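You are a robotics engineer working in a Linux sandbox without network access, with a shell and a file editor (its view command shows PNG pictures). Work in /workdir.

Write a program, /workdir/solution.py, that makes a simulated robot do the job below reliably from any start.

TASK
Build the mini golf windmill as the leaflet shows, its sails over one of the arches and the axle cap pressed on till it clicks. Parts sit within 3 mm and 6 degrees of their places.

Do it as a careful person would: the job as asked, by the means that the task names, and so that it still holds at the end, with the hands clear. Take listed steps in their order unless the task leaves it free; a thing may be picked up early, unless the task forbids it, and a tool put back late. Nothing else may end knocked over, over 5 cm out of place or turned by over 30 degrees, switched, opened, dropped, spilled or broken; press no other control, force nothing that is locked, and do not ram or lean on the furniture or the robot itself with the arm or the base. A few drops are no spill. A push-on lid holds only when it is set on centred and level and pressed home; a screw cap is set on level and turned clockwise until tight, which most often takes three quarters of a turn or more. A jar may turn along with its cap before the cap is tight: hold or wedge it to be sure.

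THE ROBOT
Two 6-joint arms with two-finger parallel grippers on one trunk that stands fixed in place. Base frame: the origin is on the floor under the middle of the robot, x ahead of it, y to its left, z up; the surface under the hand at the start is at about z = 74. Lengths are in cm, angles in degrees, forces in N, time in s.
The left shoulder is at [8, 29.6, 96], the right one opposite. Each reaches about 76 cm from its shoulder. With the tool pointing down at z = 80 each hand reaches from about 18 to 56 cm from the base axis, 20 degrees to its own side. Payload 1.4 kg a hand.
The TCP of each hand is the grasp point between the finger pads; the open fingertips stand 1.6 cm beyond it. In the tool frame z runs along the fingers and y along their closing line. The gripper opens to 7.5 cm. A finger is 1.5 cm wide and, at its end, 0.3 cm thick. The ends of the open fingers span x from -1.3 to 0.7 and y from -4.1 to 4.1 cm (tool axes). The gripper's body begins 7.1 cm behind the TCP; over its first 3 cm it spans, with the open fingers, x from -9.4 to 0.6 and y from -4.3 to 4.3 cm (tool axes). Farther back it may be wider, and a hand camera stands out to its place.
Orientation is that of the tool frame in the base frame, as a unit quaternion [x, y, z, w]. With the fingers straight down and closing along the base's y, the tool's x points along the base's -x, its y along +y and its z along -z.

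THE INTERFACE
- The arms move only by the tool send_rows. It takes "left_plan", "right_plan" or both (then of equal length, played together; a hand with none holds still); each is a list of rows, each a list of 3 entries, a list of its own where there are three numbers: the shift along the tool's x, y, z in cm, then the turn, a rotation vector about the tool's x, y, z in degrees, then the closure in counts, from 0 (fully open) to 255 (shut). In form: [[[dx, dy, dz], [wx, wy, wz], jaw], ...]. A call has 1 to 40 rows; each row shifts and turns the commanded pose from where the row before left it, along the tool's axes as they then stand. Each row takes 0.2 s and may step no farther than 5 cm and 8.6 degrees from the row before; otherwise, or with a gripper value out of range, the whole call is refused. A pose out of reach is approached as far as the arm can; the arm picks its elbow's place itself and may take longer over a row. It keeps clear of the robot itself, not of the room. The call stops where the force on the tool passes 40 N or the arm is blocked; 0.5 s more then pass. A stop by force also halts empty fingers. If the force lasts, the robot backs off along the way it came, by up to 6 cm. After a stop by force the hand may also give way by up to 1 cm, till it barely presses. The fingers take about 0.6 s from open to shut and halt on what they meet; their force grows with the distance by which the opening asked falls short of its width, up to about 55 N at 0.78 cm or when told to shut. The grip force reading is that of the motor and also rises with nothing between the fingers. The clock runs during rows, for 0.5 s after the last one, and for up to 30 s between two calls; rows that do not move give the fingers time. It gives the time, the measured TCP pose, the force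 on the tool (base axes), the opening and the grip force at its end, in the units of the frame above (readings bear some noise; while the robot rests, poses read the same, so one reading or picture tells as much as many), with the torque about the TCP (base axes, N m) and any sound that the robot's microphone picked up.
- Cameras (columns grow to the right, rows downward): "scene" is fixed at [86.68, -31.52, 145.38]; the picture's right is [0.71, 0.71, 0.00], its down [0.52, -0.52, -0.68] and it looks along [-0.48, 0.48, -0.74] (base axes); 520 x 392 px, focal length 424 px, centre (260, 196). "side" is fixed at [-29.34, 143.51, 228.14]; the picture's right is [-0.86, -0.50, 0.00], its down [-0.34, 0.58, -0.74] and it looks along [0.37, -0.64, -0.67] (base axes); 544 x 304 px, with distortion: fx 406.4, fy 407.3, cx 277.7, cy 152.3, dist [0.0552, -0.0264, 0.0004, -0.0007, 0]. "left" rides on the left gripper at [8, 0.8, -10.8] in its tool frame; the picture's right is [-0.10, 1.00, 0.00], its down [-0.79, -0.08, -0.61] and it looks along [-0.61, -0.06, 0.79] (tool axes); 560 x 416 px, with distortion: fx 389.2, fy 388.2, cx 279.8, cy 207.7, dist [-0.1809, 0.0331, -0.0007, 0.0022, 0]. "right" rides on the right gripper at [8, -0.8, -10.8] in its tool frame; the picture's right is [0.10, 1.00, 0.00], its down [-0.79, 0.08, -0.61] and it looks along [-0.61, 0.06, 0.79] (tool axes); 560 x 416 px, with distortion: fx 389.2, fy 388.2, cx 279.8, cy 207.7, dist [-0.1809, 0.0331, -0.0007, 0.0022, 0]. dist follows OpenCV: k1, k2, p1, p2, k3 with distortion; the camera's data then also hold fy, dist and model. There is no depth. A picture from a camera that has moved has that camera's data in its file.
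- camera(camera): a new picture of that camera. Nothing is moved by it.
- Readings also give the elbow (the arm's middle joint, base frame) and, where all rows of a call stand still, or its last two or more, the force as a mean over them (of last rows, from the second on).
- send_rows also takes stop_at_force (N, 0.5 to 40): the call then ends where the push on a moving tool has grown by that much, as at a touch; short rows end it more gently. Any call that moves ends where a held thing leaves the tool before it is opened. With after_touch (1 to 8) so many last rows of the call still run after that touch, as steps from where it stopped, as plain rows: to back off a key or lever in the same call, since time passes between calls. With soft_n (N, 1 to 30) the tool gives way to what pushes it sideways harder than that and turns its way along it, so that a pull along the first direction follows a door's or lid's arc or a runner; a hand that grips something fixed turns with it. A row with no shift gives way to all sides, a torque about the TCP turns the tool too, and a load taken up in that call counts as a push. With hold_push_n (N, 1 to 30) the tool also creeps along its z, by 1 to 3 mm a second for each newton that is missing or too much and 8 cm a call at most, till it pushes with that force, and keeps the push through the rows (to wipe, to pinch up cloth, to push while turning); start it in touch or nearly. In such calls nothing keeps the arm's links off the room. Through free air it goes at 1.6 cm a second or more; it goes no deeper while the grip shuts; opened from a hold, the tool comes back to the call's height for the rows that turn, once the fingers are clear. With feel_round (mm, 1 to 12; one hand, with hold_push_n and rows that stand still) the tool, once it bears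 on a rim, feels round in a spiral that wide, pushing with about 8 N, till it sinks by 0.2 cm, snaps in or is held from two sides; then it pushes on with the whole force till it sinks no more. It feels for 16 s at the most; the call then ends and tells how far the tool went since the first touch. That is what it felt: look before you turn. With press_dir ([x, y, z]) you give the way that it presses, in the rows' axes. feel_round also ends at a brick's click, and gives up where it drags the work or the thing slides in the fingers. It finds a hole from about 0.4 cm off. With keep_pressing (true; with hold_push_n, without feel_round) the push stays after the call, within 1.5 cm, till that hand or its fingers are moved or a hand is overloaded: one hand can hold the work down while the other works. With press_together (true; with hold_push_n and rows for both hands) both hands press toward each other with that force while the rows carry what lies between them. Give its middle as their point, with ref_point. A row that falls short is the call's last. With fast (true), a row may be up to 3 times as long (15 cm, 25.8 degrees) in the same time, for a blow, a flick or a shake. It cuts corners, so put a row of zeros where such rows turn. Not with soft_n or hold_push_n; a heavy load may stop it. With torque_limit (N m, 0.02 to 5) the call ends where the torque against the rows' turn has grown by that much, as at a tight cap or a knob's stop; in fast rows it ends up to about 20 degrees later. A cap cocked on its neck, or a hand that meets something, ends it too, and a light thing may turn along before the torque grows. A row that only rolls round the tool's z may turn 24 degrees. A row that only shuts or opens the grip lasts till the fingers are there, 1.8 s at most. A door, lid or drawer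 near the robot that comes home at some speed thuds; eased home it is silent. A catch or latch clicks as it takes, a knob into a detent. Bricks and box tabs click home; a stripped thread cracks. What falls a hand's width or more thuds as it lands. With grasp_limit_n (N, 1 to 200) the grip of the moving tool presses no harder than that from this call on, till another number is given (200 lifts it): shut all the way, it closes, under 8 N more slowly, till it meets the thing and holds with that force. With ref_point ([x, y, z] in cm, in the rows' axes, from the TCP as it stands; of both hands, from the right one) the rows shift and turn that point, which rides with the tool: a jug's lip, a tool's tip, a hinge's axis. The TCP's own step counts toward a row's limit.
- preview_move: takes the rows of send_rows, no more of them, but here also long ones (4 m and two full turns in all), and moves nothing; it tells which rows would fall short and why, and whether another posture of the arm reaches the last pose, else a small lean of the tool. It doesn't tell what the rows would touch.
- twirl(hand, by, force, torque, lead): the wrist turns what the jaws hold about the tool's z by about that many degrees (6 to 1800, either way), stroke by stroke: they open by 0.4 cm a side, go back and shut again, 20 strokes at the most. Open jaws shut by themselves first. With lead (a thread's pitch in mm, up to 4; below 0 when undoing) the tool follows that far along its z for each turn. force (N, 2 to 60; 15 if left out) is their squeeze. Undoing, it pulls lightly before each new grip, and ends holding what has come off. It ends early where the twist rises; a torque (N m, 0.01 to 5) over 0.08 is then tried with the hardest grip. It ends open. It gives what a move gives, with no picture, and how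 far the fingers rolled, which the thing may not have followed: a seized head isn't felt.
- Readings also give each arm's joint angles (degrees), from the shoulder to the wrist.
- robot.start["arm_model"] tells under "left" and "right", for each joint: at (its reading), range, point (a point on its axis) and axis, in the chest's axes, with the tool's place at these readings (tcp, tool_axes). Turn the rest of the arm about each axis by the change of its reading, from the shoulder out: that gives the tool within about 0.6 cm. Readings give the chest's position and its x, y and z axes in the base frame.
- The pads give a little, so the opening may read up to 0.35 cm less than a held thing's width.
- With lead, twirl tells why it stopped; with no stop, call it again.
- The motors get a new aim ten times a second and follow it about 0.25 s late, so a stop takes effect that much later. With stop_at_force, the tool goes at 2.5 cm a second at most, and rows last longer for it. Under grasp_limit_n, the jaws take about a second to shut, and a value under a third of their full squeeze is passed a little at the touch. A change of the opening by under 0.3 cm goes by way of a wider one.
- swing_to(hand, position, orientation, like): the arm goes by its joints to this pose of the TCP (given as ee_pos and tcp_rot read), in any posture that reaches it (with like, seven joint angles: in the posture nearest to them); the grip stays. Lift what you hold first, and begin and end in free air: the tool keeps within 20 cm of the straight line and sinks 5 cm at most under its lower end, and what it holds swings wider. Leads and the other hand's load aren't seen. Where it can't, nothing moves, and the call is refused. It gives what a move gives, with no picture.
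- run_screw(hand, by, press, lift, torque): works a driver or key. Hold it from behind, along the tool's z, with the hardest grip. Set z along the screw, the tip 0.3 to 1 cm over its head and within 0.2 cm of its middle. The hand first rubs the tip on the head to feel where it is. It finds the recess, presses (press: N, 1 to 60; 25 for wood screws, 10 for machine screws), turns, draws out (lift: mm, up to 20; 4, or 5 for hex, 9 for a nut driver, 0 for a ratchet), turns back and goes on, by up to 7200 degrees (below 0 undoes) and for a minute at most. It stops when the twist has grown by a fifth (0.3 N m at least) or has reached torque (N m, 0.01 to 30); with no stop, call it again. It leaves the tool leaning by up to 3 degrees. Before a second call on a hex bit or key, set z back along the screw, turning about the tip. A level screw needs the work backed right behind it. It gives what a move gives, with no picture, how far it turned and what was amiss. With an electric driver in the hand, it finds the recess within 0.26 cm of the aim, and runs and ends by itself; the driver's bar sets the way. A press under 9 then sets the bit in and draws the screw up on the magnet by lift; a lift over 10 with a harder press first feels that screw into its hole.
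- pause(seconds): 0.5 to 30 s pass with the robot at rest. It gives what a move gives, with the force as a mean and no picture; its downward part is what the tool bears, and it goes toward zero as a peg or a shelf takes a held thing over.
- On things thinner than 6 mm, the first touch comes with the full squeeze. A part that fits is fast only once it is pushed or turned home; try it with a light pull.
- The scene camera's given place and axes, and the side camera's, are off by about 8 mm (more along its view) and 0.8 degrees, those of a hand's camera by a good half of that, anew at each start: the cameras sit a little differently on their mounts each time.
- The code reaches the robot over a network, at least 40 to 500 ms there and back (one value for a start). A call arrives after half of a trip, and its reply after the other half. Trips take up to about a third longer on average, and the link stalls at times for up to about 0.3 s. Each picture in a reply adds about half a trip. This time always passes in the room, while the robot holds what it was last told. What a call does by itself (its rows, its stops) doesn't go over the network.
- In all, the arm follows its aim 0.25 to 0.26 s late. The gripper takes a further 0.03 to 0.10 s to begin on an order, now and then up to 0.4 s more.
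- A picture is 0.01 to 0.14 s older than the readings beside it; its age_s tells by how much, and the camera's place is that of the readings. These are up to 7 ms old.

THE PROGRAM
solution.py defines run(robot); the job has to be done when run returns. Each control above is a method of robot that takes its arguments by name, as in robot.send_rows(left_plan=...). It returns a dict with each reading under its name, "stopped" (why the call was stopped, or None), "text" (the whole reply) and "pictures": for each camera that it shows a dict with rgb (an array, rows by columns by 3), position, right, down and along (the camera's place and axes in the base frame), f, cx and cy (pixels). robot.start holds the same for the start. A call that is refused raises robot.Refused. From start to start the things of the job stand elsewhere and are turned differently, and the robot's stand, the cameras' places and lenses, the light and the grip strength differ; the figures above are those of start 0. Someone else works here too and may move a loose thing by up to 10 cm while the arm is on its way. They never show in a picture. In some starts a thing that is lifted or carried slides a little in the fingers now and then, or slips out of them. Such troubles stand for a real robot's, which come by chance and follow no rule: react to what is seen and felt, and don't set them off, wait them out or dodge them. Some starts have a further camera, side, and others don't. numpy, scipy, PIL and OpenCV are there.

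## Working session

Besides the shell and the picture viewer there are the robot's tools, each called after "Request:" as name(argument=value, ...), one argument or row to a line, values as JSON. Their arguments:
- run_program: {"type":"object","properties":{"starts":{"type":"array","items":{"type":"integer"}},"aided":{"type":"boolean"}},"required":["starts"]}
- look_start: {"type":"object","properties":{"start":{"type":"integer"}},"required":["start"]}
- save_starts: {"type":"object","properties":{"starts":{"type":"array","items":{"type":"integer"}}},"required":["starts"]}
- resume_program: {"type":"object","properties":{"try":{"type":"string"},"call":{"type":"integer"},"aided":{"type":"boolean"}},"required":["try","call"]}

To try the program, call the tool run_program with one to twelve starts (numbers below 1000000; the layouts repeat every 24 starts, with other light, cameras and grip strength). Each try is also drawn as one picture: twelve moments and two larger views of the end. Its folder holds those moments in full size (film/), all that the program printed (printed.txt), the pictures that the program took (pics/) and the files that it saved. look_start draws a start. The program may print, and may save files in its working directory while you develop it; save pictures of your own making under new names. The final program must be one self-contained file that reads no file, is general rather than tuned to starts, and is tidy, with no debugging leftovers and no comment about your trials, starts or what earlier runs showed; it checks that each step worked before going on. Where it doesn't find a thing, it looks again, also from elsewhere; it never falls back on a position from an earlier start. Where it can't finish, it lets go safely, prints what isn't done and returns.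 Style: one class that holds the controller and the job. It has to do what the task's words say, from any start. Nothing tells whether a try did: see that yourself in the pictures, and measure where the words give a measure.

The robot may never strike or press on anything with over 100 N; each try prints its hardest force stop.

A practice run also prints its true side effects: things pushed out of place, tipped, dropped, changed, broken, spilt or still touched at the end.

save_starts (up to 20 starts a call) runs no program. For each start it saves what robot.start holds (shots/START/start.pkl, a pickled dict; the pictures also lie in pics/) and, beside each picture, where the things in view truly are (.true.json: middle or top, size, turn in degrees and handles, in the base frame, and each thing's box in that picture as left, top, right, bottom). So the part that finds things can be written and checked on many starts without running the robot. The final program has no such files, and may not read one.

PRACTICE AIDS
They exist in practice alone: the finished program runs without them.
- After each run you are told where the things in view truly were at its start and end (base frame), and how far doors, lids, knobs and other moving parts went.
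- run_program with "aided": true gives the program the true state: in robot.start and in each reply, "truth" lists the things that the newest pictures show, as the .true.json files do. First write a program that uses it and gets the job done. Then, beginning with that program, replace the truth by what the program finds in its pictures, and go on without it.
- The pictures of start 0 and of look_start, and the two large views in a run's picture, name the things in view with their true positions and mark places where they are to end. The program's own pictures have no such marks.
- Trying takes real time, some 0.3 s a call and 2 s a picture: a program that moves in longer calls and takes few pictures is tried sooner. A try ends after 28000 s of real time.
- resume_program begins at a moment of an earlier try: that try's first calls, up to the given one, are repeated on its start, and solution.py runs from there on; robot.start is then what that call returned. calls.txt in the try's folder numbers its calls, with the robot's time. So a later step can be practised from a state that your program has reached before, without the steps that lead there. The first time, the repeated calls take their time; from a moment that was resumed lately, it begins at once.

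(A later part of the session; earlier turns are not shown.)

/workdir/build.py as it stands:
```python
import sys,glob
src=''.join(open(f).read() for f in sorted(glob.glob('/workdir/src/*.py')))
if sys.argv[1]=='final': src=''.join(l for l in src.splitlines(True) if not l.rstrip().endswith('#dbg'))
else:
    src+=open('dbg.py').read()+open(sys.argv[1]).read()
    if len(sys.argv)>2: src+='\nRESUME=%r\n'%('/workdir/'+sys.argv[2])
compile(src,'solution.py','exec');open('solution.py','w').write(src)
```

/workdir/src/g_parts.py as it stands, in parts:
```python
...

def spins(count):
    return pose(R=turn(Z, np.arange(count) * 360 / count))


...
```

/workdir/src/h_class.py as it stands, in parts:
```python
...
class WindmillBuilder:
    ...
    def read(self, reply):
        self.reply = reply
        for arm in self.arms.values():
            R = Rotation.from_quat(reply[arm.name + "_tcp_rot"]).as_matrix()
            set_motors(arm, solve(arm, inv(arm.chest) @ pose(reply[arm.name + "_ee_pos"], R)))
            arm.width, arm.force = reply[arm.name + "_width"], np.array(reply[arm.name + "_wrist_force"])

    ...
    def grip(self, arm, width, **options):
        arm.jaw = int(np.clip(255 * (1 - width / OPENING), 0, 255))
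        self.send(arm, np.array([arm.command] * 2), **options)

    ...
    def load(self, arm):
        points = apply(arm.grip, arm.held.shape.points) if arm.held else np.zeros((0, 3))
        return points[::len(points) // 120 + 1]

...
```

```bash
cd /workdir && sed -n 1,270p src/h_class.py
```

```text
# ---------------------------------------------------------------- the job

Trouble = RuntimeError


class WindmillBuilder:
    """Controls both arms and carries out the leaflet's steps."""

    def __init__(self, robot):
        self.robot = robot
        self.rng = np.random.default_rng(0)
        self.arms = {name: make_arm(robot.start, name) for name in ("left", "right")}
        self.fixed = {name: None for name in robot.start["pictures"] if name not in self.arms}
        self.casts = {}
        self.board, self.parts = make_body("board", "board", pose()), make_parts()
        self.bodies = {body.name: body for body in [self.board] + self.parts}
        self.read(robot.start)

    # ------------------------------------------------------------ moving

    def other(self, arm):
        return self.arms["left" if arm.name == "right" else "right"]

    def read(self, reply):
        self.reply = reply
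        for arm in self.arms.values():
            R = Rotation.from_quat(reply[arm.name + "_tcp_rot"]).as_matrix()
            set_motors(arm, solve(arm, inv(arm.chest) @ pose(reply[arm.name + "_ee_pos"], R)))
            arm.width, arm.force = reply[arm.name + "_width"], np.array(reply[arm.name + "_wrist_force"])

    @staticmethod
    def rows(arm, commands):
        poses = frames(arm, np.vstack([arm.command, commands]))[:, 6]
        return {arm.name + "_plan": [[step[:3, 3].tolist(), np.degrees(rotvec(step)).tolist(), arm.jaw]
                                     for step in inv(poses[:-1]) @ poses[1:]]}

    def send(self, arm, commands, **options):
        """Sends commands for the motors as rows of tool steps."""
        low, high = arm.limits + [[DEGREE], [-DEGREE]]
        commands = np.clip(commands, np.maximum(low, [-9, -9, 18 * DEGREE, -9, -9, -9]), high)
        for chunk in np.array_split(commands, (len(commands) + 39) // 40):
            self.read(self.robot.send_rows(**self.rows(arm, chunk), **options))
            arm.command = chunk[-1]
            self.log("send", arm.name, len(chunk), "lag", (arm.command - arm.motors) / DEGREE, "F", arm.force, "w", arm.width, self.reply["stopped"], lvl=2)  #dbg
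            if self.reply["stopped"]:
                arm.command, arm.in_step = arm.motors, False
                raise Trouble(f"the {arm.name} arm was stopped: {self.reply['stopped']}")

    def get_in_step(self, arm):
        """Gives the arm a command in absolute terms, from which later rows are counted."""
        T = arm.chest @ frames(arm, arm.motors)[6]
        arm.command = arm.motors
        self.read(self.robot.swing_to(hand=arm.name, position=T[:3, 3].tolist(),
                                      orientation=Rotation.from_matrix(T[:3, :3]).as_quat().tolist()))
        arm.in_step = True

    def glide(self, arm, goal, speed=4.0):
        """Moves the tool along a straight line, at so many cm a second."""
        d = gap(goal, arm.tool)
        count = int(max(norm(d[:3]) / (0.2 * speed), norm(d[3:]) / (3 * DEGREE))) + 1
        path = joints_for(arm, nudge(arm.tool, np.linspace(0, d, count + 1)[1:]))
        if not np.isfinite(path).all():
            raise Trouble("the straight way is out of reach")
        self.send(arm, np.array([motors_for(arm, q) for q in path]) + arm.command - arm.motors)

    def creep(self, arm, goal, point, way, step=0.2, limit=8.0, steer=0.7):
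        """Moves a point of the tool to its goal in short steps along `way`, and steers it onto its
        line at each: the joints' friction makes the arm exact only while it keeps its direction.
        False if the way was barred by more than `limit` newtons."""
        goal, lead = goal @ pose(point), 0.0
        miss = gap(goal, arm.tool @ pose(point))
        while miss[:3] @ way > 0.08:
            ahead = miss[:3] @ way
            stride = min(max(step, 0.3 * ahead), ahead)
            J = jacobian(arm, arm.q, apply(arm.tool, point))
            lag = J @ (arm.command - arm.motors)
            aside, tilt = across(lag[:3] + steer * miss[:3], way), lag[3:] + 0.5 * steer * miss[3:]
            lag = np.r_[limited(aside, 0.5) + way * (lag[:3] @ way + stride), limited(tilt, 1.3 * DEGREE)]
            command = arm.motors + np.linalg.solve(J, lag)
            self.send(arm, np.linspace(arm.command, command, 2 + int(stride / 0.5))[1:])
            miss = gap(goal, arm.tool @ pose(point))
            lead += stride - (ahead - miss[:3] @ way)
            self.log("  creep", dg(miss), "lead %.2f" % lead, arm.force, lvl=2)  #dbg
            if lead > 1.2 or (lead > 0.25 and -arm.force @ way > limit):
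                return False
        return True

    def grip(self, arm, width, **options):
        arm.jaw = int(np.clip(255 * (1 - width / OPENING), 0, 255))
        self.send(arm, np.array([arm.command] * 2), **options)

    # ------------------------------------------------------------ planning moves

    def obstacles(self, *without):
        """The table, the robot's stand, the leaflet's easel and every thing whose place is known."""
        left, right = (apply(arm.base, arm.links[0]) for arm in self.arms.values())
        y = unit(across(left - right, Z))
        stand = inv(pose((left + right) / 2, axes_of(np.cross(y, Z), y, Z)))
        hulls = [box((-99, 99), (-99, 99), (-50, 0)),
                 box((-30, 10), (-42, 42), (-18, -11.5)) @ stand, box((-10, -2), (-4, 4), (-18, 60)) @ stand,
                 box((0, 30), (-25, 25), (-20, 32)) @ inv(pose(17 * X, turn(Y, 28.8)))]
        held = [arm.held for arm in self.arms.values()]
        return hulls + [h for body in self.known() if body not in held + list(without)
                        for h in hulls_of(body)]

    @staticmethod
    def clutter():
        """The table beyond the board's ends, where other things may lie."""
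        heap = np.array([[x, y, z] for x in (-15, 35) for y, z in ((29, 0), (29, 2), (35, 8), (70, 8))])
        return [hull(heap), hull(heap * [1, -1, 1])]

    def load(self, arm):
        points = apply(arm.grip, arm.held.shape.points) if arm.held else np.zeros((0, 3))
        return points[::len(points) // 120 + 1]

    def route(self, arm, goal):
        """Postures between which the arm can go to the goal in straight lines of its joints."""
        other = self.other(arm)
        hulls = self.obstacles() + self.clutter() + arm_hulls(other, other.q, other.width)

        def room(q):
            return clearance(arm, q, arm.width, hulls, self.load(arm))[0]

        ends = np.array([arm.q, goal])
        room_at_ends = room(ends)

        def clear(a, b):
            line = np.linspace(a, b, int(norm(b - a) / (2 * DEGREE)) + 3)
            need = (room_at_ends - 0.1 + 5 * norm(line[:, None] - ends, axis=2)).min(1).clip(None, 1.8)
            return all((room(line[some]) > need[some]).all() for some in (slice(1, None, 5), slice(None)))

        if clear(*ends):
            return [goal]
        middles = tool_at(arm, ends[0] + self.rng.random((400, 1)) * (goal - ends[0]))
        vias = joints_for(arm, shifted(middles, self.rng.normal([-3, 0, 9], [7, 8, 6], (400, 3))))
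        vias = vias + self.rng.normal(0, 0.3, vias.shape) * self.rng.random((400, 1)) * [0, 0, 0, 1, 1, 1]
        vias = vias[strain(arm, vias) < 0.7]
        vias = vias[room(vias) > 3]
        lengths = norm((vias[:, None] - ends) * [2, 2, 2, 1, 1, 0.5], axis=2).sum(1)
        firsts, lasts = [], []
        for via in vias[np.argsort(lengths)][:120:2]:
            first, last = clear(ends[0], via), clear(goal, via)
            if first and last:
                return [via, goal]
            firsts, lasts = firsts + [via] * first, lasts + [via] * last
        for first, last in itertools.product(firsts[:6], lasts[:6]):
            if clear(first, last):
                return [first, last, goal]
        raise Trouble(f"the {arm.name} arm has no free way")

    def travel(self, arm, goal):
        """Goes to a posture through free air."""
        if not arm.in_step:
            self.get_in_step(arm)
        stops, path = [arm.q] + self.route(arm, goal), []
        for a, b in zip(stops, stops[1:]):
            poses = tool_at(arm, np.linspace(a, b, 11))
            steps = inv(poses[:-1]) @ poses[1:]
            count = 3 + int(10 * max(norm(steps[:, :3, 3], axis=1).max() / 3.2,
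                                     norm(rotvec(steps), axis=1).max() / (6 * DEGREE)))
            pace = np.minimum(3, 1 + np.minimum(np.arange(count), np.arange(count)[::-1])).cumsum()
            path += list(a + np.outer(pace / pace[-1], b - a))
        commands = np.array([motors_for(arm, q) for q in path])
        preview = self.robot.preview_move(**self.rows(arm, commands[::-(len(path) // 40 + 1)][::-1]))
        self.log("travel", arm.name, len(stops) - 1, len(path), goal / DEGREE, tool_at(arm, goal)[:3, 3])  #dbg
        if "every row is in reach" not in preview["text"]:
            self.log(preview["text"][:400], lvl=0)  #dbg
            raise Trouble(f"the {arm.name} arm can't go the planned way")
        self.send(arm, commands)

    def viewpoint(self, arm, target, prefer, distances=(26, 33), avoid=()):
        """A posture from which the hand's camera sees the target. `prefer` gives a cost for each
        direction from the target to the camera."""
        grid = np.meshgrid(np.arange(0, 360, 20), [10, 22, 35, 50, 65, 80], np.arange(-120, 121, 30), distances)
        azimuth, elevation, roll, away = (g.ravel() + self.rng.uniform(-2, 2, g.size) for g in grid)
        sight = turn(Z, azimuth) @ turn(Y, 90 + elevation) @ turn(Z, roll)
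        R, back = sight @ turn(Y, 28), -sight[:, :, 2]
        q = joints_for(arm, pose(target + back * away[:, None] - R @ arm.mount[:3, 3], R))
        cost = strain(arm, q) + prefer(back) + 0.015 * away + 0.08 * np.nan_to_num(norm(q - arm.q, axis=1))
        best = np.argsort(cost)[:min(250, np.isfinite(cost).sum())]
        if len(best):
            other = self.other(arm)
            hulls = arm_hulls(other, other.q, other.width) + list(avoid)
            room = clearance(arm, q[best], arm.width, self.obstacles() + self.clutter() + hulls,
                             self.load(arm))[0]
            for i in best[room > 3]:
                if not screened(target + back[[i]] * 5, target + back[i] * away[i], hulls)[0]:
                    return q[i]
        raise Trouble(f"the {arm.name} hand has no place to look from")

    # ------------------------------------------------------------ looking

    def known(self):
        return [body for body in self.bodies.values() if body.T is not None]

    def picture(self, name):
        view = make_view(name, self.robot.camera(camera=name)["pictures"][name], self.casts.get(name, 0))
        arm = self.arms.get(name)
        if arm:
            set_motors(arm, solve(arm, inv(arm.chest) @ view.T @ inv(arm.told_mount)))
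            view.T, terms = arm.tool @ arm.mount, camera_terms(arm)
            view.cov = terms @ arm.cov @ terms.T + spread(0.025, 0.09)
        elif self.fixed[name]:
            view.T, view.cov = self.fixed[name].T, self.fixed[name].cov + spread(0.03, 0.02)
        view.screens = [h @ view.T for arm in self.arms.values() for h in arm_hulls(arm, arm.q, arm.width)]
        return view

    def balance(self, view):
        """Takes the camera's colour cast from the board and the green of the base."""
        casts = []
        for colour, middle, half in (("board", Z * BOARD_TOP, [14, 26, 0]), ("green", MILL, [6, 9, 0])):
            points = middle + 0.01 * Z + self.rng.uniform(-1, 1, (300, 3)) * half
            points = points[sees(view, points, self.known())]
            if len(points) > 40:
                tones = np.median(sample(view.tones, project(view, points)), 0)
                casts.append(tones - COLOURS[colour][:3])
        if len(casts) == 2:
            self.casts[view.name] = np.mean(casts, 0)
            view.tones -= self.casts[view.name]

    def calibrate(self, arm, view):
        """Finds how the camera sits on its mount from the outline of the open fingers."""
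        own = Record(**{**vars(view), "T": arm.mount, "cov": arm.cov[30:, 30:] + spread(0.04, 0.1),
                        "screens": []})
        before = own.cov
        fingers = Record(name="fingers", shape=finger_shape(arm.side, arm.width), T=pose(),
                         cov=spread(0.002, 0.01))
        fit([own], [fingers], seek=[own])
        self.log("mount", arm.name, round(own.share, 2), dg(gap(own.T, arm.told_mount)))  #dbg
        if own.share > 0.85:
            learn(arm, np.eye(36)[30:], before, gap(own.T, arm.mount), own.cov)
        return own.share > 0.85

    def look(self, *names, seek=()):
        """Takes pictures and fits the cameras and all known things to them. The things in `seek`
        may be as far off as their covariances say."""
        views, bodies, trusted = [self.picture(name) for name in names], self.known(), []
        self.board.cov = spread(0.002, 0.005)
        for part in bodies[1:]:
            part.cov = part.cov + spread(0.03, [0.3, 0.3, 0 if part.kind == "tube" else 0.3], part.T)
        priors = [(view.T, view.cov) for view in views]
        fit(views, bodies, seek=views + list(seek))
        for view, (T, cov) in zip(views, priors):
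            self.log("look", view.name, "%.2f of %d" % (view.share, view.expected), dg(gap(view.T, T)), view=view)  #dbg
            if view.share < 0.55 or view.expected < 20:
                view.T, view.cov = T, cov
                continue
            trusted.append(view)
            if view.name not in self.casts:
                self.balance(view)
            if view.name in self.fixed:
                self.fixed[view.name] = view
                continue
            arm = self.arms[view.name]
            held, arm.held = arm.held, None
            learn(arm, camera_terms(arm), cov, gap(view.T, T), view.cov)
            arm.held = held
        for arm in self.arms.values():
            if arm.held:
                arm.grip = inv(arm.tool) @ arm.held.T
        self.log("   ", " ".join("%s %.2f/%d" % (b.name[:2] + b.kind[:4], b.share, b.expected) for b in bodies if b.expected > 3))  #dbg
        return trusted

    def look_at(self, arm, target, direction=Z, distances=(33, 40)):
        self.travel(arm, self.viewpoint(arm, target, lambda back: 3 * (1 - back @ unit(direction)), distances))
        return self.look(arm.name)

    def ground(self, xy):
        """The height of the table, the board or the block on it under each place."""
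        height = np.zeros(len(xy))
```

```bash
cd /workdir && sed -n 270,500p src/h_class.py; cat dev.py m1.py t3.py show.py
```

```text
        height = np.zeros(len(xy))
        for solid in self.board.shape.solids:
            height[((xy > solid.outline.min(0)) & (xy < solid.outline.max(0))).all(1)] = solid.high
        return height

    def detect(self, part, views, middle=(0, 0), half=(24, 38)):
        """Searches the views for a loose part in each way that it can lie. True if it is found."""
        part.T = None
        others, points = self.known(), part.shape.points
        centre = (points.min(0) + points.max(0)) / 2
        size = norm(points - centre, axis=1).max()
        margin = np.clip(0.12 * size, 0.22, 0.55)
        xy = np.stack(np.meshgrid(*(m + np.arange(-h, h, 1.5 * margin) for m, h in zip(middle, half))), -1)
        xy = xy.reshape(-1, 2)
        for rest in part.rests:
            height = -((points - centre) @ rest[2]).min()
            spots = np.c_[xy, self.ground(xy) + height]
            free = distance(spots, self.obstacles()) > 0.5 * min(height, 1)
            seen = [free & sees(view, spots + 0.5 * height * Z, others) for view in views]
            upright = abs(rest[2, 2]) > 0.9
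            period = {"sails": 90, "deck": 180}.get(part.kind, 1) if upright else 360 / (1 + part.round)
            guesses = []
            for R in turn(Z, np.arange(0, period, np.degrees(2 * margin / size))) @ rest:
                total, weight = np.zeros(len(xy)), np.full(len(xy), 0.15)
                for view, here in zip(views, seen):
                    sharpness = np.minimum(1, view.focal[0] / norm(spots[here] - view.T[:3, 3], axis=1) / 10)
                    total[here] += sharpness * resemblance(view, part.shape, R, spots[here] - R @ centre, margin)
                    weight[here] += sharpness
                scores = total / weight
                guesses += [(scores[i], pose(spots[i] - R @ centre, R)) for i in np.argsort(-scores)[:60]]
            guesses.sort(key=lambda guess: -guess[0])
            tried = []
            for score, T in guesses:
                if len(tried) < 5 and all(norm(apply(T, centre) - apply(t.T, centre)) > 1.5 for t in tried):
                    trial = make_body("trial", part.kind, T, score=score)
                    for _ in range(2):
                        trial.cov = spread([margin, margin, 0.25], [7, 7, 7])
                        fit([Record(**vars(view)) for view in views], [trial], others, seek=[trial])
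                    tried.append(trial)
                    if trial.share > 0.9 and trial.expected > 30:
                        break
            self.log("detect", part.name, *["| %s %.2f %.2f/%d" % (t.T[:3, 3].round(1), t.score, t.share, t.expected) for t in tried])  #dbg
            best = max(tried, key=lambda trial: trial.share * (trial.expected > 15) + trial.score)
            if best.share > 0.8 and best.expected > 15 and best.score > 0.2:
                part.T, part.cov = best.T, best.cov
                return True
        return False

    def find_board(self):
        """Lays the world frame on the board as a fixed camera sees it."""
        xy = np.array(list(itertools.product(np.arange(24, 62, 1.3), np.arange(-26, 26, 1.3))))
        spots, turns = np.c_[xy, np.full(len(xy), TABLE)], turn(Z, np.arange(-16, 17, 4))
        views, trials = [self.picture(name) for name in self.fixed], []
        for view in views:
            scores = np.array([resemblance(view, self.board.shape, R, spots, 1.0) for R in turns])
            best = np.unravel_index(scores.argmax(), scores.shape)
            trial = make_body("board", "board", pose(spots[best[1]], turns[best[0]]))
            for _ in range(2):
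                trial.cov = spread(1.2, [0.8, 0.8, 2.5])
                racked = [make_body(p.name, p.kind, trial.T @ p.T) for p in self.known()[1:]]
                fit([Record(**{**vars(view), "cov": spread(0.01, 0.01)})], [trial], racked, seek=[trial])
            self.log("board", view.name, trial.T[:3, 3], rotvec(trial.T) / DEGREE, "%.2f %.2f/%d" % (scores.max(), trial.share, trial.expected))  #dbg
            trials.append(trial)
        best = max(trials, key=lambda trial: (trial.share - 0.5) * trial.expected)
        if best.share < 0.6 or best.expected < 40:
            return False
        world = inv(pose([*best.T[:2, 3], TABLE], rot(Z * rotvec(best.T))))
        for view in views:
            view.T, view.cov = world @ view.T, spread(1.3, 0.8)
            self.fixed[view.name] = view
        for arm in self.arms.values():
            arm.base = world @ arm.base
            set_motors(arm, arm.motors)
        return True

    def survey(self):
        """Finds the board, calibrates both hands on it and finds the loose parts."""
        if not self.find_board():
            raise Trouble("the work board was not found")
        for arm in self.arms.values():
            self.withdraw(arm)
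        views = self.look(*self.fixed)
        for arm in self.arms.values():
            calibrated = 0
            for target, direction in (([2, 10, 0], [-0.3, 0.1, 1]), ([-11, 4, 0], [0.1, 0.3, 1]),
                                      ([-8, 25, 0], [0, -0.1, 1]), ([9, 24, 0], [-0.6, 0.2, 1])):
                mirror = np.array([1, arm.side, 1])
                seen = self.look_at(arm, target * mirror, direction * mirror)
                if seen and calibrated < 3:
                    calibrated += self.calibrate(arm, seen[0])
                views += seen
            self.withdraw(arm)
        self.views = views  #dbg
        for name in ("sails", "deck", "tube", "cap", "spacer"):
            self.detect(self.bodies[name], views)

    def withdraw(self, arm):
        """Takes the hand up and to its own side."""
        self.travel(arm, np.radians([arm.side * 10, -5, 100, 62, 0, 0]))

    # ------------------------------------------------------------ picking up

    def reach_costs(self, arm, tools, width, hulls, back):
        """The cost of standing at each of the tool poses, and of coming there from `back`."""
        flat = tools.reshape(-1, 4, 4)
        q = joints_for(arm, flat)
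        cost = strain(arm, q) + 0.5 * strain(arm, joints_for(arm, shifted(flat, back)))
        some = np.isfinite(cost)
        if some.any():
            room, bulk = clearance(arm, q[some], width, hulls)
            heap = clearance(arm, q[some], width, self.clutter())[1]
            cost[some] += np.where(room < 0, np.inf, np.exp(-bulk.clip(0) / 0.6)) + 0.3 * (1 - heap).clip(0)
        return cost.reshape(tools.shape[:-2])

    def seats(self, part):
        """The equal poses in which the part may end, and the way in which it goes there."""
        seat = self.bodies[part.on].T @ part.seat
        return seat @ part.twins, -seat[:3, 2]

    def grasp_costs(self, arm, part, poses, back):
        """The cost of each grasp (columns) of the part in each of the poses (rows)."""
        cost = np.zeros((len(poses), len(part.grasps)))
        for width in np.unique(part.widths):
            some = part.widths == width
            cost[:, some] = self.reach_costs(arm, poses[:, None] @ part.grasps[some], width + 2,
                                             self.obstacles(part), back)
        return cost

    def plan_grasp(self, part):
        """The arm and the grasp that suit both the part's place and its seat best."""
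        seats, way = self.seats(part)
        options = []
        for arm in self.arms.values():
            pick = self.grasp_costs(arm, part, part.T @ part.twins, 5 * Z)
            place = self.grasp_costs(arm, part, seats, -way * (part.gates[0] + 2))
            cost = pick + place.min(0) + part.costs
            twin, i = np.unravel_index(cost.argmin(), cost.shape)
            options.append((cost.min(), arm, part.twins[twin] @ part.grasps[i], part.widths[i]))
            self.log("plan", part.name, arm.name, "%.2f = %.2f + %.2f + %.2f" % (cost.min(), pick[twin, i], place.min(0)[i], part.costs[i]), "best %.2f %.2f" % (pick.min(), place.min()), apply(part.grasps[i], PAD), part.grasps[i][:3, 2], joints_for(arm, seats[place[:, i].argmin()] @ part.grasps[i]) / DEGREE)  #dbg
        cost, *choice = min(options, key=lambda option: option[0])
        if not np.isfinite(cost):
            raise Trouble(f"no hand can take the {part.name} to its place")
        return choice

    def confirm(self, part, *cameras):
        """Measures a part anew. False if it is no longer where it was."""
        self.look(*cameras)
        self.log("confirm", part.name, "%.2f/%d" % (part.share, part.expected), part.T[:3, 3], self.tru(part))  #dbg
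        return part.share > 0.7 or part.expected < 12

    def make_room(self, arm, tools):
        """Takes the other arm away if it stands near these poses of the tool."""
        other = self.other(arm)
        hulls = arm_hulls(other, other.q, other.width)
        if clearance(arm, joints_for(arm, np.array(tools)), OPENING, hulls)[0].min() < 5:
            self.withdraw(other)

    def pick_up(self, part):
        arm, grasp, width = self.plan_grasp(part)
        tool = part.T @ grasp
        up = unit(across(Z, tool[:3, 1]))
        above = 1.5 + (apply(part.T, part.shape.points) @ up).max() - (apply(tool, FINGER_TIP) @ up).min()
        self.make_room(arm, [tool, shifted(tool, 5 * up)])
        self.grip(arm, width + 2)
        self.travel(arm, joints_for(arm, shifted(tool, above * up)))
        if not self.confirm(part, arm.name):
            raise Trouble(f"the {part.name} has moved")
        self.creep(arm, shifted(part.T @ grasp, 0.6 * up), PAD, -up, step=0.5)
        if not self.confirm(part, arm.name):
            raise Trouble(f"the {part.name} has moved")
        self.creep(arm, part.T @ grasp, PAD, -up, step=0.25)
        grip = inv(arm.tool) @ part.T
        self.grip(arm, 0)
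        self.log("gripped", arm.width, self.reply[arm.name + "_finger_force"], dg(gap(grip, inv(grasp))))  #dbg
        if not -0.45 < arm.width - width < 0.3:
            raise Trouble(f"the fingers missed the {part.name}")
        arm.held, arm.grip = part, nudge(inv(grasp), gap(grip, inv(grasp)) * [1, 0, 1, 0, 1, 0])
        self.glide(arm, shifted(arm.tool, 4.5 * Z), speed=2.5)
        return arm

    # ------------------------------------------------------------ fitting

    def goal_of(self, part):
        """Of the equal poses in which the part may end, the nearest to its present one."""
        seats, way = self.seats(part)
        goal = seats[norm(gap(seats, part.T)[:, 3:], axis=1).argmin()]
        return goal @ pose(R=rot(Z * part.round * rotvec(inv(goal) @ part.T))), way

    def misfit(self, part):
        """How far the part's leading end is before its seat and beside its way, and its tilt."""
        goal, way = self.goal_of(part)
        d = gap(part.T @ pose(part.tip), goal @ pose(part.tip))
        return -d[:3] @ way, norm(across(d[:3], way)), norm(d[3:]) / DEGREE

    def carry(self, arm, part):
        """Brings the part before its seat, with the other hand's camera watching from the side."""
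        seats, way = self.seats(part)
        back = -way * (part.gates[0] + 2)
        tools = seats @ inv(arm.grip)
        cost = self.reach_costs(arm, tools, arm.width + 1, self.obstacles(), back)
        if not np.isfinite(cost.min()):
            raise Trouble(f"the {part.name} lies badly in the fingers")
        tool, seat = tools[cost.argmin()], seats[cost.argmin()]
        postures = joints_for(arm, np.array([tool, shifted(tool, back)]))
        target = seat[:3, 3] - way * min(part.gates[0] + 1, 6)
        own = unit(apply(tool, arm.mount[:3, 3]) - target)
        side = unit(np.cross(way, own))
        avoid = [h for q in postures for h in arm_hulls(arm, q, arm.width)]
        other = self.other(arm)
        if other.jaw:
            self.grip(other, OPENING)
        self.travel(other, self.viewpoint(other, target, lambda back: 2 * (1 - abs(back @ side)), avoid=avoid))
        self.travel(arm, postures[1])

    def measure(self, arm, part):
        """Measures the held part and its seat with both hands' cameras."""
        part.cov = spread([0.35, 0.15, 0.35], [1.5, 4, 1.5], arm.tool)
        self.look(*self.arms, seek=[part])
        self.log("measure", part.name, "%.2f/%d" % (part.share, part.expected), dg(gap(part.T @ pose(part.tip), self.goal_of(part)[0] @ pose(part.tip))), "sd", dg(np.sqrt(np.diag(part.cov))), "grip", dg(gap(arm.grip, pose()))[:3], self.tru(part))  #dbg
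        return self.misfit(part)

    def tool_for(self, arm, part, depth):
        """The tool's pose that puts the held part so far before its seat."""
        goal, way = self.goal_of(part)
        return shifted(goal, -way * depth) @ inv(arm.grip)

    def push(self, arm, point, force):
        """By how much each command has to lead so that the arm presses with this force at the point."""
        return jacobian(arm, arm.q, point)[:3].T @ force / 100 / STIFFNESS
import pickle,glob,time,sys,os
for f in sorted(glob.glob('/workdir/src/*.py')): exec(compile(open(f).read(),f,'exec'))
from mont import grid,pic
from show import load,truth,getb
np.set_printoptions(precision=2,suppress=True,linewidth=170)
def rgb_of(v): return np.clip(v.level**2-20,0,255)
def draw(v,bodies,sc=2,crop=None,others=(),gain=1.,pad=12):
    im=cv2.resize(np.clip(rgb_of(v)[...,::-1]*gain,0,255).astype(np.uint8),None,fx=sc,fy=sc,interpolation=cv2.INTER_CUBIC)
    e=find_edges(v,list(bodies),others,3); a,s=match(e.offset,e.strength,np.zeros(len(e.points)),1.5)
    for p,k in zip(e.pixels,s):
        cv2.circle(im,tuple((((p+.5)*sc-.5)*16).astype(int)),14 if sc>1.2 else 8,(0,255,0) if k>.15 else (255,0,255),-1,cv2.LINE_AA,4)
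    if isinstance(crop,str):
        if len(e.pixels): lo=np.maximum(e.pixels.min(0)-pad,0);hi=e.pixels.max(0)+pad; crop=[*lo,*hi]
        else: crop=None
    if crop is not None: c=np.maximum(np.array(crop)*sc,0).astype(int); im=im[c[1]:c[3],c[0]:c[2]]
    return im[::-1,::-1].copy() if v.size[0]==560 else im
def around(v,p,r):
    c=project(v,np.array(p,float));k=r*v.focal[0]/norm(p-v.T[:3,3]);return [*(c-k),*(c+k)],k
def zoom(v,bodies,p,r,size=400,**kw):
    cr,k=around(v,np.array(p,float),r);im=draw(v,bodies,min(size/2/k,8),cr,**kw)
    return im if im.size else np.zeros((10,10,3),np.uint8)
def rectify(v,o,u,w,ur,wr,res=40):
    a=np.arange(ur[0],ur[1],1/res);b=np.arange(wr[1],wr[0],-1/res)
    P=np.array(o,float)+a[None,:,None]*u+b[:,None,None]*w
    im=np.clip(sample(rgb_of(v),project(v,P))*1.4,0,255).astype(np.uint8)[...,::-1].copy()
    for i in range(int(np.ceil(ur[0])),int(ur[1])+1):
        for j in range(int(np.ceil(wr[0])),int(wr[1])+1):
            cv2.circle(im,(round((i-ur[0])*res),round((wr[1]-j)*res)),3 if i==0 and j==0 else 1,(255,255,0),-1)
    return im
def dg(d): return np.r_[d[:3],np.degrees(d[3:])]
exec(open('/workdir/dbg.py').read())
class Still:
    Refused=ValueError
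    def __init__(s,st): s.start=st
    def camera(s,camera): return s.start
class Replay:
    Refused=ValueError
    def __init__(s,rec): s.rec=rec;s.start=rec[0][2];s.i=0
    def __getattr__(s,k):
        def f(**kw):
            s.i+=1;_L.n=s.i;r=s.rec[s.i];assert r[0]==k,(s.i,r[0],k)
            if isinstance(r[2],str): raise s.Refused(r[2])
            return r[2]
        return f
def rundir(r): return sorted(glob.glob('/workdir/runs/%s'%r))[-1]
def loadrun(r): return pickle.load(open(rundir(r)+'/rec.pkl','rb'))
KIND={p.name:p.kind for p in make_parts()};KIND['board']='board'
def getview(R,call):
    c,name,T,cov,scr,B,cast=[v for v in R[1] if v[0]==call][-1]
    v=make_view(name,R[0][call][2]['pictures'][name],cast);v.T,v.cov,v.screens,v.call=T,cov,list(scr.astype(float)),call
    return v,[make_body(k,KIND[k],T) for k,T in B.items()]
def main(b):
    b.survey(); b.save("survey")
    for p in b.parts[4:]: print(p.name, b.tru(p))
    for a in b.arms.values(): print(a.name, a.errors[0]/DEGREE, a.friction.ravel()/DEGREE)
exec(open('dev.py').read())
out=[]
WindmillBuilder.log=lambda s,*a,**k:out.append(a)
def ideal(n):
    b=WindmillBuilder(Still(load(n)));T=truth(n);O=getb(T)[1]+[0,0,74]
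    for a in b.arms.values(): a.base=shifted(a.base,-O);set_motors(a,a.motors)
    for t in T:
        for nm,k,dz,dy in[('mill deck','deck',1.4,90),('sail cross','sails',.9,45),('tower tube','tube',0,0),('cork spacer','spacer',0,0),('yellow axle cap','cap',.62,0)]:
            if t['name']==nm: b.bodies[k].T=pose(t['centre']-O-Z*dz,turn(Z,t['yaw']+dy)@turn(Y,90*(t['tilt']>80)))
    return b
if __name__=='__main__':
  for n in range(24):
    b=ideal(n);t=time.time();row=[]
    for p in b.parts:
        out.clear()
        if p.T is None: row.append('   none   ')
        else:
            try:
                a,g,w=b.plan_grasp(p);c=min(float(o[3].split()[0]) for o in out);row.append('%s%3.0f %4.1f '%(a.name[0],np.degrees(np.arccos(-g[2,2]*(1 if len(p.twins)<40 or g[2,2]<0 else -1))),c))
            except Trouble: row.append(' FAIL     ')
        p.T=b.seats(p)[0][0]
    print('%2d'%n,getb(truth(n))[1][:2].round(),'%.0fs'%(time.time()-t),*row)
  print([len(p.grasps) for p in b.parts])
import pickle,sys,cv2,numpy as np,json
def load(n): return pickle.load(open(f'shots/{n}/start.pkl','rb'))
if __name__=='__main__':
    s=load(0)
    for c in ['scene','left','right','side']:
        im=s['pictures'][c]['rgb'][...,::-1]
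        cv2.imwrite(f'v/s0_{c}.png',cv2.resize(im,None,fx=2.5,fy=2.5,interpolation=cv2.INTER_CUBIC))
def truth(n):
    T={}
    for c in ['scene','left','right','side']:
        try: t=json.load(open(f'/workdir/shots/{n}/pics/000_{c}.true.json'))
        except: continue
        for th in t['things']:
            k=(th['name'],tuple(th.get('centre',th.get('top',[]))))
            T[k]=th
    return [T[k] for k in sorted(T)]
def getb(T):
    for nm,off in [('windmill base',[6.5,0,0]),('windmill work board',[0,0,0]),('mill head',[-9.8,1.5,0]),('mill deck',[9,-19.5,0])]:
        b=[t for t in T if t['name']==nm]
        if b:
            bc=np.array(b[0]['centre'])-off; bc[2]=0
            return b[0],bc
    return {'yaw':None},np.zeros(3)
```

```bash
cd /workdir && ls runs runs/009_start5 && cut -c1-220 runs/009_start5/log.txt | tail -70
```

```text
runs:
003_start5
004_start5
005_start12
005_start7
005_start9
006_start11
006_start9
007_start5
008_start5
009_start5

runs/009_start5:
calls.txt
film
film.png
log.txt
pics
printed.txt
rec.pkl
solution.py
state_deck.pkl
state_deck_done.pkl
state_deck_in.pkl
1   49     2 look left 0.94 of 439 [-0.01 -0.02  0.    0.07  0.01 -0.03] #48
1   49     2 look right 0.93 of 527 [-0.04  0.01  0.1   0.06 -0.15 -0.11] #49
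1   49     2     boboar 0.92/190 fiplai 0.92/70 seplai 0.87/129 fiarch 0.97/85 search 0.86/100 dedeck 0.97/390
1   49     2 measure deck 0.97/390 [ 0.07  0.1   0.11  0.34 -0.18 -0.18] sd [0.01 0.01 0.01 0.07 0.08 0.07] grip [0.85 0.   2.16] est-true [-0.03 -0.01  0.01] true [ 6.6  0.1 11.4] tilt 1 yaw -90.0
1   49     2 STATE deck in call 49 t 303.5
2   50     2 send right 2 lag [ 0.01  0.58  0.07 -0.03  0.07 -0.27] F [-1.2 -1.1  7.3] w 3.64 None
1   50     2 PUSH 3 [0.09 0.05 0.52] F [-1.2 -1.1  7.3]
2   51     2 send right 2 lag [-0.03  0.34  0.94 -0.13  0.03 -0.24] F [-3.1 -1.3  9.6] w 3.64 None
1   51     2 PUSH 6 [-0.02  0.13  0.29] F [-3.1 -1.3  9.6]
2   52     2 send right 2 lag [-0.02  0.19  0.24 -0.54  0.03 -0.18] F [1.5 1.5 7. ] w 3.64 None
1   52     2 PUSH 0 [0.16 0.16 0.54] F [1.5 1.5 7. ]
1   54     2 look left 0.93 of 437 [-0.   -0.03  0.01  0.05  0.02 -0.02] #53
1   54     2 look right 0.95 of 526 [-0.04  0.03  0.02 -0.04 -0.05 -0.04] #54
1   54     2     boboar 0.92/187 fiplai 0.91/69 seplai 0.89/130 fiarch 0.95/85 search 0.88/100 dedeck 0.98/389
1   54     2 measure deck 0.98/389 [ 0.1   0.16  0.08 -0.02  0.01 -0.11] sd [0.01 0.01 0.01 0.07 0.08 0.08] grip [0.87 0.01 2.19] est-true [-0.1   0.06  0.08] true [ 6.7  0.1 11.3] tilt 0 yaw -90.0
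2   55     2 send right 2 lag [-0.09  0.04  0.3  -0.58 -0.08 -0.22] F [-1.2 -1.4  1.1] w 5.13 None
2   56     2 send right 5 lag [-0.16 -0.57  0.02  0.87 -0.16 -0.22] F [ 0.7 -0.3 -1.4] w 5.13 None
1   58     2 look left 0.91 of 461 [ 0.   -0.01  0.01  0.03  0.03  0.03] #57
1   58     2 look right 0.97 of 416 [-0.02  0.04 -0.11 -0.09  0.02 -0.  ] #58
1   58     2     boboar 0.95/184 fiplai 0.88/72 seplai 0.95/108 fiarch 0.88/48 search 0.85/68 dedeck 0.97/394
0   58     2 RESULT deck right [True, True, True, True] [0.09 0.12 0.22]
1   58     2 STATE deck done call 58 t 310.5
1   58     2 plan tube left 0.35 = 0.04 + 0.17 + 0.13 best 0.03 0.01 [0. 0. 1.] [-0.5   0.   -0.87] [-19.37  40.77  75.71  61.17  30.27 -94.65]
1   58     2 plan tube right 0.54 = 0.28 + 0.03 + 0.23 best 0.13 0.01 [0.  0.  2.6] [-0.64  0.   -0.77] [40.58 29.22 88.56 23.17 -3.24 -2.56]
1   59     2 travel right 1 19 [-10.  -5. 100.  62.   0.   0.] [ -2.65 -39.29  28.94]
2   60     2 send right 19 lag [-0.08 -0.28 -0.01  0.86  0.45  0.3 ] F [ 1.4 -0.7  0.3] w 5.13 None
2   61     2 send left 2 lag [ 0.    0.06  0.14 -0.97  0.54 -0.38] F [0.3 0.6 0.7] w 6.6 None
1   62     2 travel left 2 18 [-29.18  14.38 122.93  56.82  16.66 -41.5 ] [-17.26   9.89  12.44]
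2   63     2 send left 18 lag [-0.13  0.21 -0.23  0.65 -0.75 -0.7 ] F [-0.9  2.2  0.3] w 6.6 None
1   64     2 look left 0.98 of 418 [ 0.04  0.03 -0.08 -0.16 -0.23  0.09] #64
1   64     2     boboar 0.97/214 tutube 1.00/84 hehead 0.97/33 spspac 0.99/33 sasail 1.00/20 cacap 1.00/30
1   64     2 confirm tube 1.00/84 [-17.21   9.48   4.88] est-true [-0.01  0.08  0.08] true [-17.2   9.4   4.8] tilt 9 yaw -55.0
2   65     2 send left 4 lag [-0.28  0.06  0.2  -0.56 -0.62 -0.69] F [-0.1 -0.3  0.7] w 6.6 None
2   65     2   creep [ 0.16 -0.3  -3.83  1.19 -0.73  0.31] lead 0.24 [-0.1 -0.3  0.7]
2   66     2 send left 3 lag [-0.34  0.37 -0.18 -0.41 -0.69 -0.68] F [0.5 0.7 1.3] w 6.6 None
2   66     2   creep [ 0.19 -0.22 -2.7   0.87 -0.44  0.13] lead 0.26 [0.5 0.7 1.3]
2   67     2 send left 2 lag [-0.15  0.26 -0.11 -0.49 -0.6  -0.49] F [-0.3  0.7  1.3] w 6.6 None
2   67     2   creep [ 0.13 -0.08 -1.87  0.36 -0.37  0.12] lead 0.24 [-0.3  0.7  1.3]
2   68     2 send left 2 lag [-0.18  0.09  0.02 -0.48 -0.61 -0.47] F [-0.4  0.5  0.6] w 6.6 None
2   68     2   creep [ 0.   -0.04 -1.28  0.22 -0.28  0.03] lead 0.20 [-0.4  0.5  0.6]
2   69     2 send left 2 lag [-0.09  0.35 -0.16 -0.29 -0.35 -0.58] F [ 0.  -0.3  0.9] w 6.6 None
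2   69     2   creep [-0.   -0.07 -0.77  0.09  0.18  0.27] lead 0.20 [ 0.  -0.3  0.9]
2   70     2 send left 2 lag [-0.12  0.35 -0.06 -0.4  -0.25 -0.47] F [-0.4  0.7  0.5] w 6.6 None
2   70     2   creep [-0.05 -0.04 -0.3  -0.07  0.16  0.07] lead 0.22 [-0.4  0.7  0.5]
2   71     2 send left 1 lag [-0.04  0.34 -0.17 -0.31 -0.1  -0.52] F [1.4 0.5 1.8] w 6.6 None
2   71     2   creep [ 0.03 -0.05  0.05 -0.16  0.15  0.21] lead 0.17 [1.4 0.5 1.8]
1   72     2 look left 0.97 of 371 [ 0.02  0.02  0.   -0.01  0.03  0.1 ] #72
1   72     2     boboar 0.98/165 tutube 1.00/84 hehead 0.90/55 spspac 1.00/26 cacap 0.98/38
1   72     2 confirm tube 1.00/84 [-17.23   9.47   4.88] est-true [-0.03  0.07  0.08] true [-17.2   9.4   4.8] tilt 9 yaw -55.0
2   73     2 send left 1 lag [-0.03  0.44 -0.2  -0.26 -0.11 -0.39] F [ 0.6 -0.1  1.2] w 6.6 None
2   73     2   creep [-0.01 -0.04 -0.32 -0.21  0.23 -0.02] lead 0.02 [ 0.6 -0.1  1.2]
2   74     2 send left 1 lag [-0.21  0.49 -0.15 -0.44 -0.05 -0.44] F [-0.1  0.5  2. ] w 6.6 None
2   74     2   creep [-0.05 -0.09 -0.12 -0.22  0.12 -0.13] lead 0.07 [-0.1  0.5  2. ]
2   75     2 send left 1 lag [-0.16  0.38 -0.2  -0.27  0.03 -0.44] F [-0.3  0.3  1.3] w 6.6 None
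2   75     2   creep [-0.   -0.03  0.08 -0.2   0.12 -0.01] lead -0.01 [-0.3  0.3  1.3]
0   76     2 SOUND heard: crack
2   76     2 send left 2 lag [-0.12  0.04  0.19 -0.64  0.08 -0.43] F [-1.2  1.2  1.2] w 2.82 None
1   76     2 gripped 2.82 49.9 [ 0.04 -0.04 -0.07  0.15  0.17  0.07]
Traceback (most recent call last):
  File "solution.py", line 1416, in run
    main(b)
    ~~~~^^^
  File "solution.py", line 1445, in main
    for p in b.parts[4:7]: put(b, p, [3, 6, 0])
                           ~~~^^^^^^^^^^^^^^^^^
  File "solution.py", line 1423, in put
    arm = b.pick_up(p); b.carry(arm, p); b.save(p.name)
  File "solution.py", line 1299, in pick_up
    raise Trouble(f"the fingers missed the {part.name}")
RuntimeError: the fingers missed the tube
```

View /workdir/start0/pics/000_scene.png

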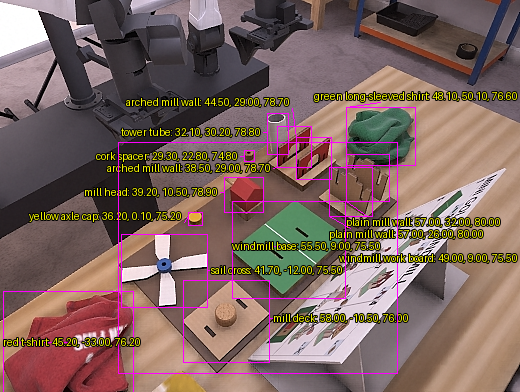

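```bash
cd /workdir && ls v | head -80; cat runs/009_start5/printed.txt | tail -20; cat mont.py; python3 -c "
import pickle
R=pickle.load(open('runs/009_start5/rec.pkl','rb'))
r=R[0][76][2]; print({k:v for k,v in r.items() if k not in('pictures','truth')})
"; cat shots/0/pics/000_scene.true.json | head -c 2500
```

```text
a.png
b.png
m0.png
m1.png
s0_left.png
s0_right.png
s0_scene.png
s0_side.png
RESULT deck right [True, True, True, True] [0.09 0.12 0.22]
SOUND heard: crack
Traceback (most recent call last):
  File "solution.py", line 1416, in run
    main(b)
    ~~~~^^^
  File "solution.py", line 1445, in main
    for p in b.parts[4:7]: put(b, p, [3, 6, 0])
                           ~~~^^^^^^^^^^^^^^^^^
  File "solution.py", line 1423, in put
    arm = b.pick_up(p); b.carry(arm, p); b.save(p.name)
  File "solution.py", line 1299, in pick_up
    raise Trouble(f"the fingers missed the {part.name}")
RuntimeError: the fingers missed the tube

import pickle,cv2,numpy as np,sys,glob
def pic(f):
    r=pickle.load(open(f,'rb')); return list(r['pictures'].values())[0]
def grid(ims,nc,out):
    H=max(i.shape[0] for i in ims);W=max(i.shape[1] for i in ims)
    ims=[np.pad(i,((0,H-i.shape[0]),(0,W-i.shape[1]),(0,0))) for i in ims]
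    while len(ims)%nc: ims.append(ims[0]*0)
    cv2.imwrite(out,np.vstack([np.hstack(ims[i:i+nc]) for i in range(0,len(ims),nc)]))
def mont(fs,nc=3,out='v/a.png',crop=None,sc=1):
    ims=[]
    for f in fs:
        p=pic(f); im=p['rgb'][...,::-1]
        if im.shape[1]==560: im=im[::-1,::-1]
        if crop: im=im[crop[1]:crop[3],crop[0]:crop[2]]
        im=cv2.resize(im.copy(),None,fx=sc,fy=sc,interpolation=cv2.INTER_CUBIC)
        cv2.putText(im,f.split('/')[-1][:-4],(3,14),0,.5,(0,255,255),1);ims.append(im)
    grid(ims,nc,out)
{'stopped': None, 'text': "t: 334.0\nleft_ee_pos: [21.4, 13.24, 80.18]\nleft_tcp_rot: [-0.076, 0.984, -0.038, -0.156]\nleft_wrist_force: [-1.2, 1.2, 1.2]\nleft_mean force: [-1.33, 0.82, 2.42]\nleft_torque: [0.04, -0.06, 0.02]\nleft_width: 2.82\nleft_finger_force: 49.9\nleft_joint angles: [30.6, 24.0, 0.0, 126.2, 42.2, 76.2, 38.0]\nleft_elbow: [17.0, 23.51, 120.08]\nright_ee_pos: [36.55, -35.69, 103.44]\nright_tcp_rot: [0.058, 0.97, -0.039, 0.231]\nright_wrist_force: [0.8, 0.7, -0.2]\nright_mean force: [0.33, -0.2, -0.29]\nright_torque: [-0.03, -0.07, 0.02]\nright_width: 5.13\nright_finger_force: 0.0\nright_joint angles: [-9.3, -6.0, 0.0, 99.3, 59.6, 91.6, -2.8]\nright_elbow: [5.3, -29.91, 122.31]\nleft joints allow a turn about the tool's z of: [140.0, -80.0]\nchest position: [-0.0, 0.01, 96.0]\nchest axes: [[1.0, 0.0, 0.0], [0.0, 1.0, 0.0], [0.0, 0.0, 1.0]]\nheard: crack", 't': 334.0, 'left_ee_pos': [21.4, 13.24, 80.18], 'left_tcp_rot': [-0.076, 0.984, -0.038, -0.156], 'left_wrist_force': [-1.2, 1.2, 1.2], 'left_mean force': [-1.33, 0.82, 2.42], 'left_torque': [0.04, -0.06, 0.02], 'left_width': 2.82, 'left_finger_force': 49.9, 'left_joint angles': [30.6, 24.0, 0.0, 126.2, 42.2, 76.2, 38.0], 'left_elbow': [17.0, 23.51, 120.08], 'right_ee_pos':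 [36.55, -35.69, 103.44], 'right_tcp_rot': [0.058, 0.97, -0.039, 0.231], 'right_wrist_force': [0.8, 0.7, -0.2], 'right_mean force': [0.33, -0.2, -0.29], 'right_torque': [-0.03, -0.07, 0.02], 'right_width': 5.13, 'right_finger_force': 0.0, 'right_joint angles': [-9.3, -6.0, 0.0, 99.3, 59.6, 91.6, -2.8], 'right_elbow': [5.3, -29.91, 122.31], "left joints allow a turn about the tool's z of": [140.0, -80.0], 'chest position': [-0.0, 0.01, 96.0], 'chest axes': [[1.0, 0.0, 0.0], [0.0, 1.0, 0.0], [0.0, 0.0, 1.0]], 'heard': 'crack'}
{"time_s": 0.0, "things": [{"name": "plain mill wall", "centre": [57.0, 32.0, 80.0], "size": [9.6, 0.6, 9.8], "yaw": 0.0, "tilt": 0, "foot_top_z": [75.1, 84.9], "box": [346, 154, 389, 201]}, {"name": "arched mill wall", "centre": [38.5, 29.0, 78.7], "size": [10.8, 0.6, 7.5], "yaw": -90.0, "tilt": 0, "foot_top_z": [75.0, 82.5], "box": [277, 126, 311, 167]}, {"name": "plain mill wall", "centre": [57.0, 26.0, 80.0], "size": [9.6, 0.6, 9.8], "yaw": 0.0, "tilt": 0, "foot_top_z": [75.1, 84.9], "box": [329, 167, 372, 216]}, {"name": "arched mill wall", "centre": [44.5, 29.0, 78.7], "size": [10.8, 0.6, 7.5], "yaw": -90.0, "tilt": 0, "foot_top_z": [75.0, 82.5], "box": [296, 137, 331, 179]}, {"name": "mill deck", "centre": [58.0, -10.5, 76.0], "size": [12.0, 10.0, 2.8], "yaw": -90.0, "tilt": 0, "foot_top_z": [74.6, 77.4], "box": [183, 280, 269, 362]}, {"name": "tower tube", "centre": [32.1, 30.2, 78.8], "size": [4.5, 4.5, 9.0], "yaw": -145.0, "tilt": 10, "foot_top_z": [73.8, 83.8], "box": [267, 113, 288, 154]}, {"name": "mill head", "centre": [39.2, 10.5, 78.9], "size": [5.0, 7.6, 9.6], "yaw": -90.0, "tilt": 90, "foot_top_z": [75.1, 82.7], "box": [224, 177, 263, 212]}, {"name": "cork spacer", "centre": [29.3, 22.8, 74.8], "size": [2.4, 2.4, 1.6], "yaw": 83.0,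 "tilt": 0, "foot_top_z": [74.0, 75.6], "box": [244, 150, 254, 161]}, {"name": "sail cross", "centre": [41.7, -12.0, 75.5], "size": [15.0, 15.0, 1.8], "yaw": -84.0, "tilt": 0, "foot_top_z": [74.6, 76.4], "box": [121, 234, 207, 307]}, {"name": "yellow axle cap", "centre": [36.2, 0.1, 75.2], "size": [2.8, 2.8, 1.3], "yaw": -117.0, "tilt": 0, "foot_top_z": [74.6, 75.9], "box": [188, 212, 202, 225]}, {"name": "windmill work board", "centre": [49.0, 9.0, 75.5], "size": [54.0, 30.0, 3.1], "yaw": -90.0, "tilt": 0, "foot_top_z": [74.0, 77.1], "box": [118, 142, 397, 373]}, {"name": "windmill base", "centre": [55.5, 9.0, 75.5], "size": [19.0, 14.0, 1.8], "yaw": -90.0, "tilt": 0, "foot_top_z": [74.6, 76.4], "box": [232, 201, 345, 298]}, {"name": "red t-shirt", "centre": [45.2, -33.0, 76.2], "corners": [[55.8, -29.9, 75.0], [39.6, -21.4, 74.5], [34.1, -34.8, 75.5], [45.5, -42.5, 75.7]], "top_z": 80.5, "own_corners": [[40.1, -35.4, 74.3], [45.6, -32.4, 74.2], [48.4, -39.2, 74.1], [40.8, -21.5, 74.1]], "lies_open": 0.22, "neck": [49.7, -29.5, 74.2], "box": [3, 291, 133, 392]}, {"name": "green long-sleeved shirt", "centre": [48.1, 50.1, 76.6], "corners": [[57.2, 47.8, 76.0], [50.5, 65.0, 74.1], [38.8, 54.4, 75.9], [47.7, 40.1,
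```

```bash
cd /workdir && python3 - <<'E'
import re
s=open('src/h_class.py').read()
s=s.replace("        self.grip(arm, 0)\n","        self.grip(arm, 0, grasp_limit_n=SQUEEZE[part.kind])\n")
open('src/h_class.py','w').write(s)
s=open('src/g_parts.py').read()
s=s.replace("def spins(count):",'''SQUEEZE = {"plain wall": 30, "arched wall": 30, "deck": 30, "tube": 8, "head": 12, "spacer": 12,
           "sails": 15, "cap": 20}  # N


def spins(count):''',1)
open('src/g_parts.py','w').write(s)
E
sed -i 's/b.parts\[4:7\]/b.parts[5:7]/' m2.py && python3 build.py m2.py runs/009_start5/state_deck_done.pkl; head -5 runs/009_start5/calls.txt; sed -n 295,305p runs/009_start5/calls.txt
```

```text
1 0.2 s camera
2 0.4 s camera
3 2.3 s swing_to
4 2.4 s preview_move
5 4.8 s send_rows
295 307.3 s camera
296 307.5 s camera
297 308.9 s send_rows
298 310.5 s send_rows
299 310.7 s camera
300 310.9 s camera
301 311.3 s preview_move
302 315.9 s send_rows
303 317.2 s send_rows
304 317.3 s preview_move
305 321.6 s send_rows
```

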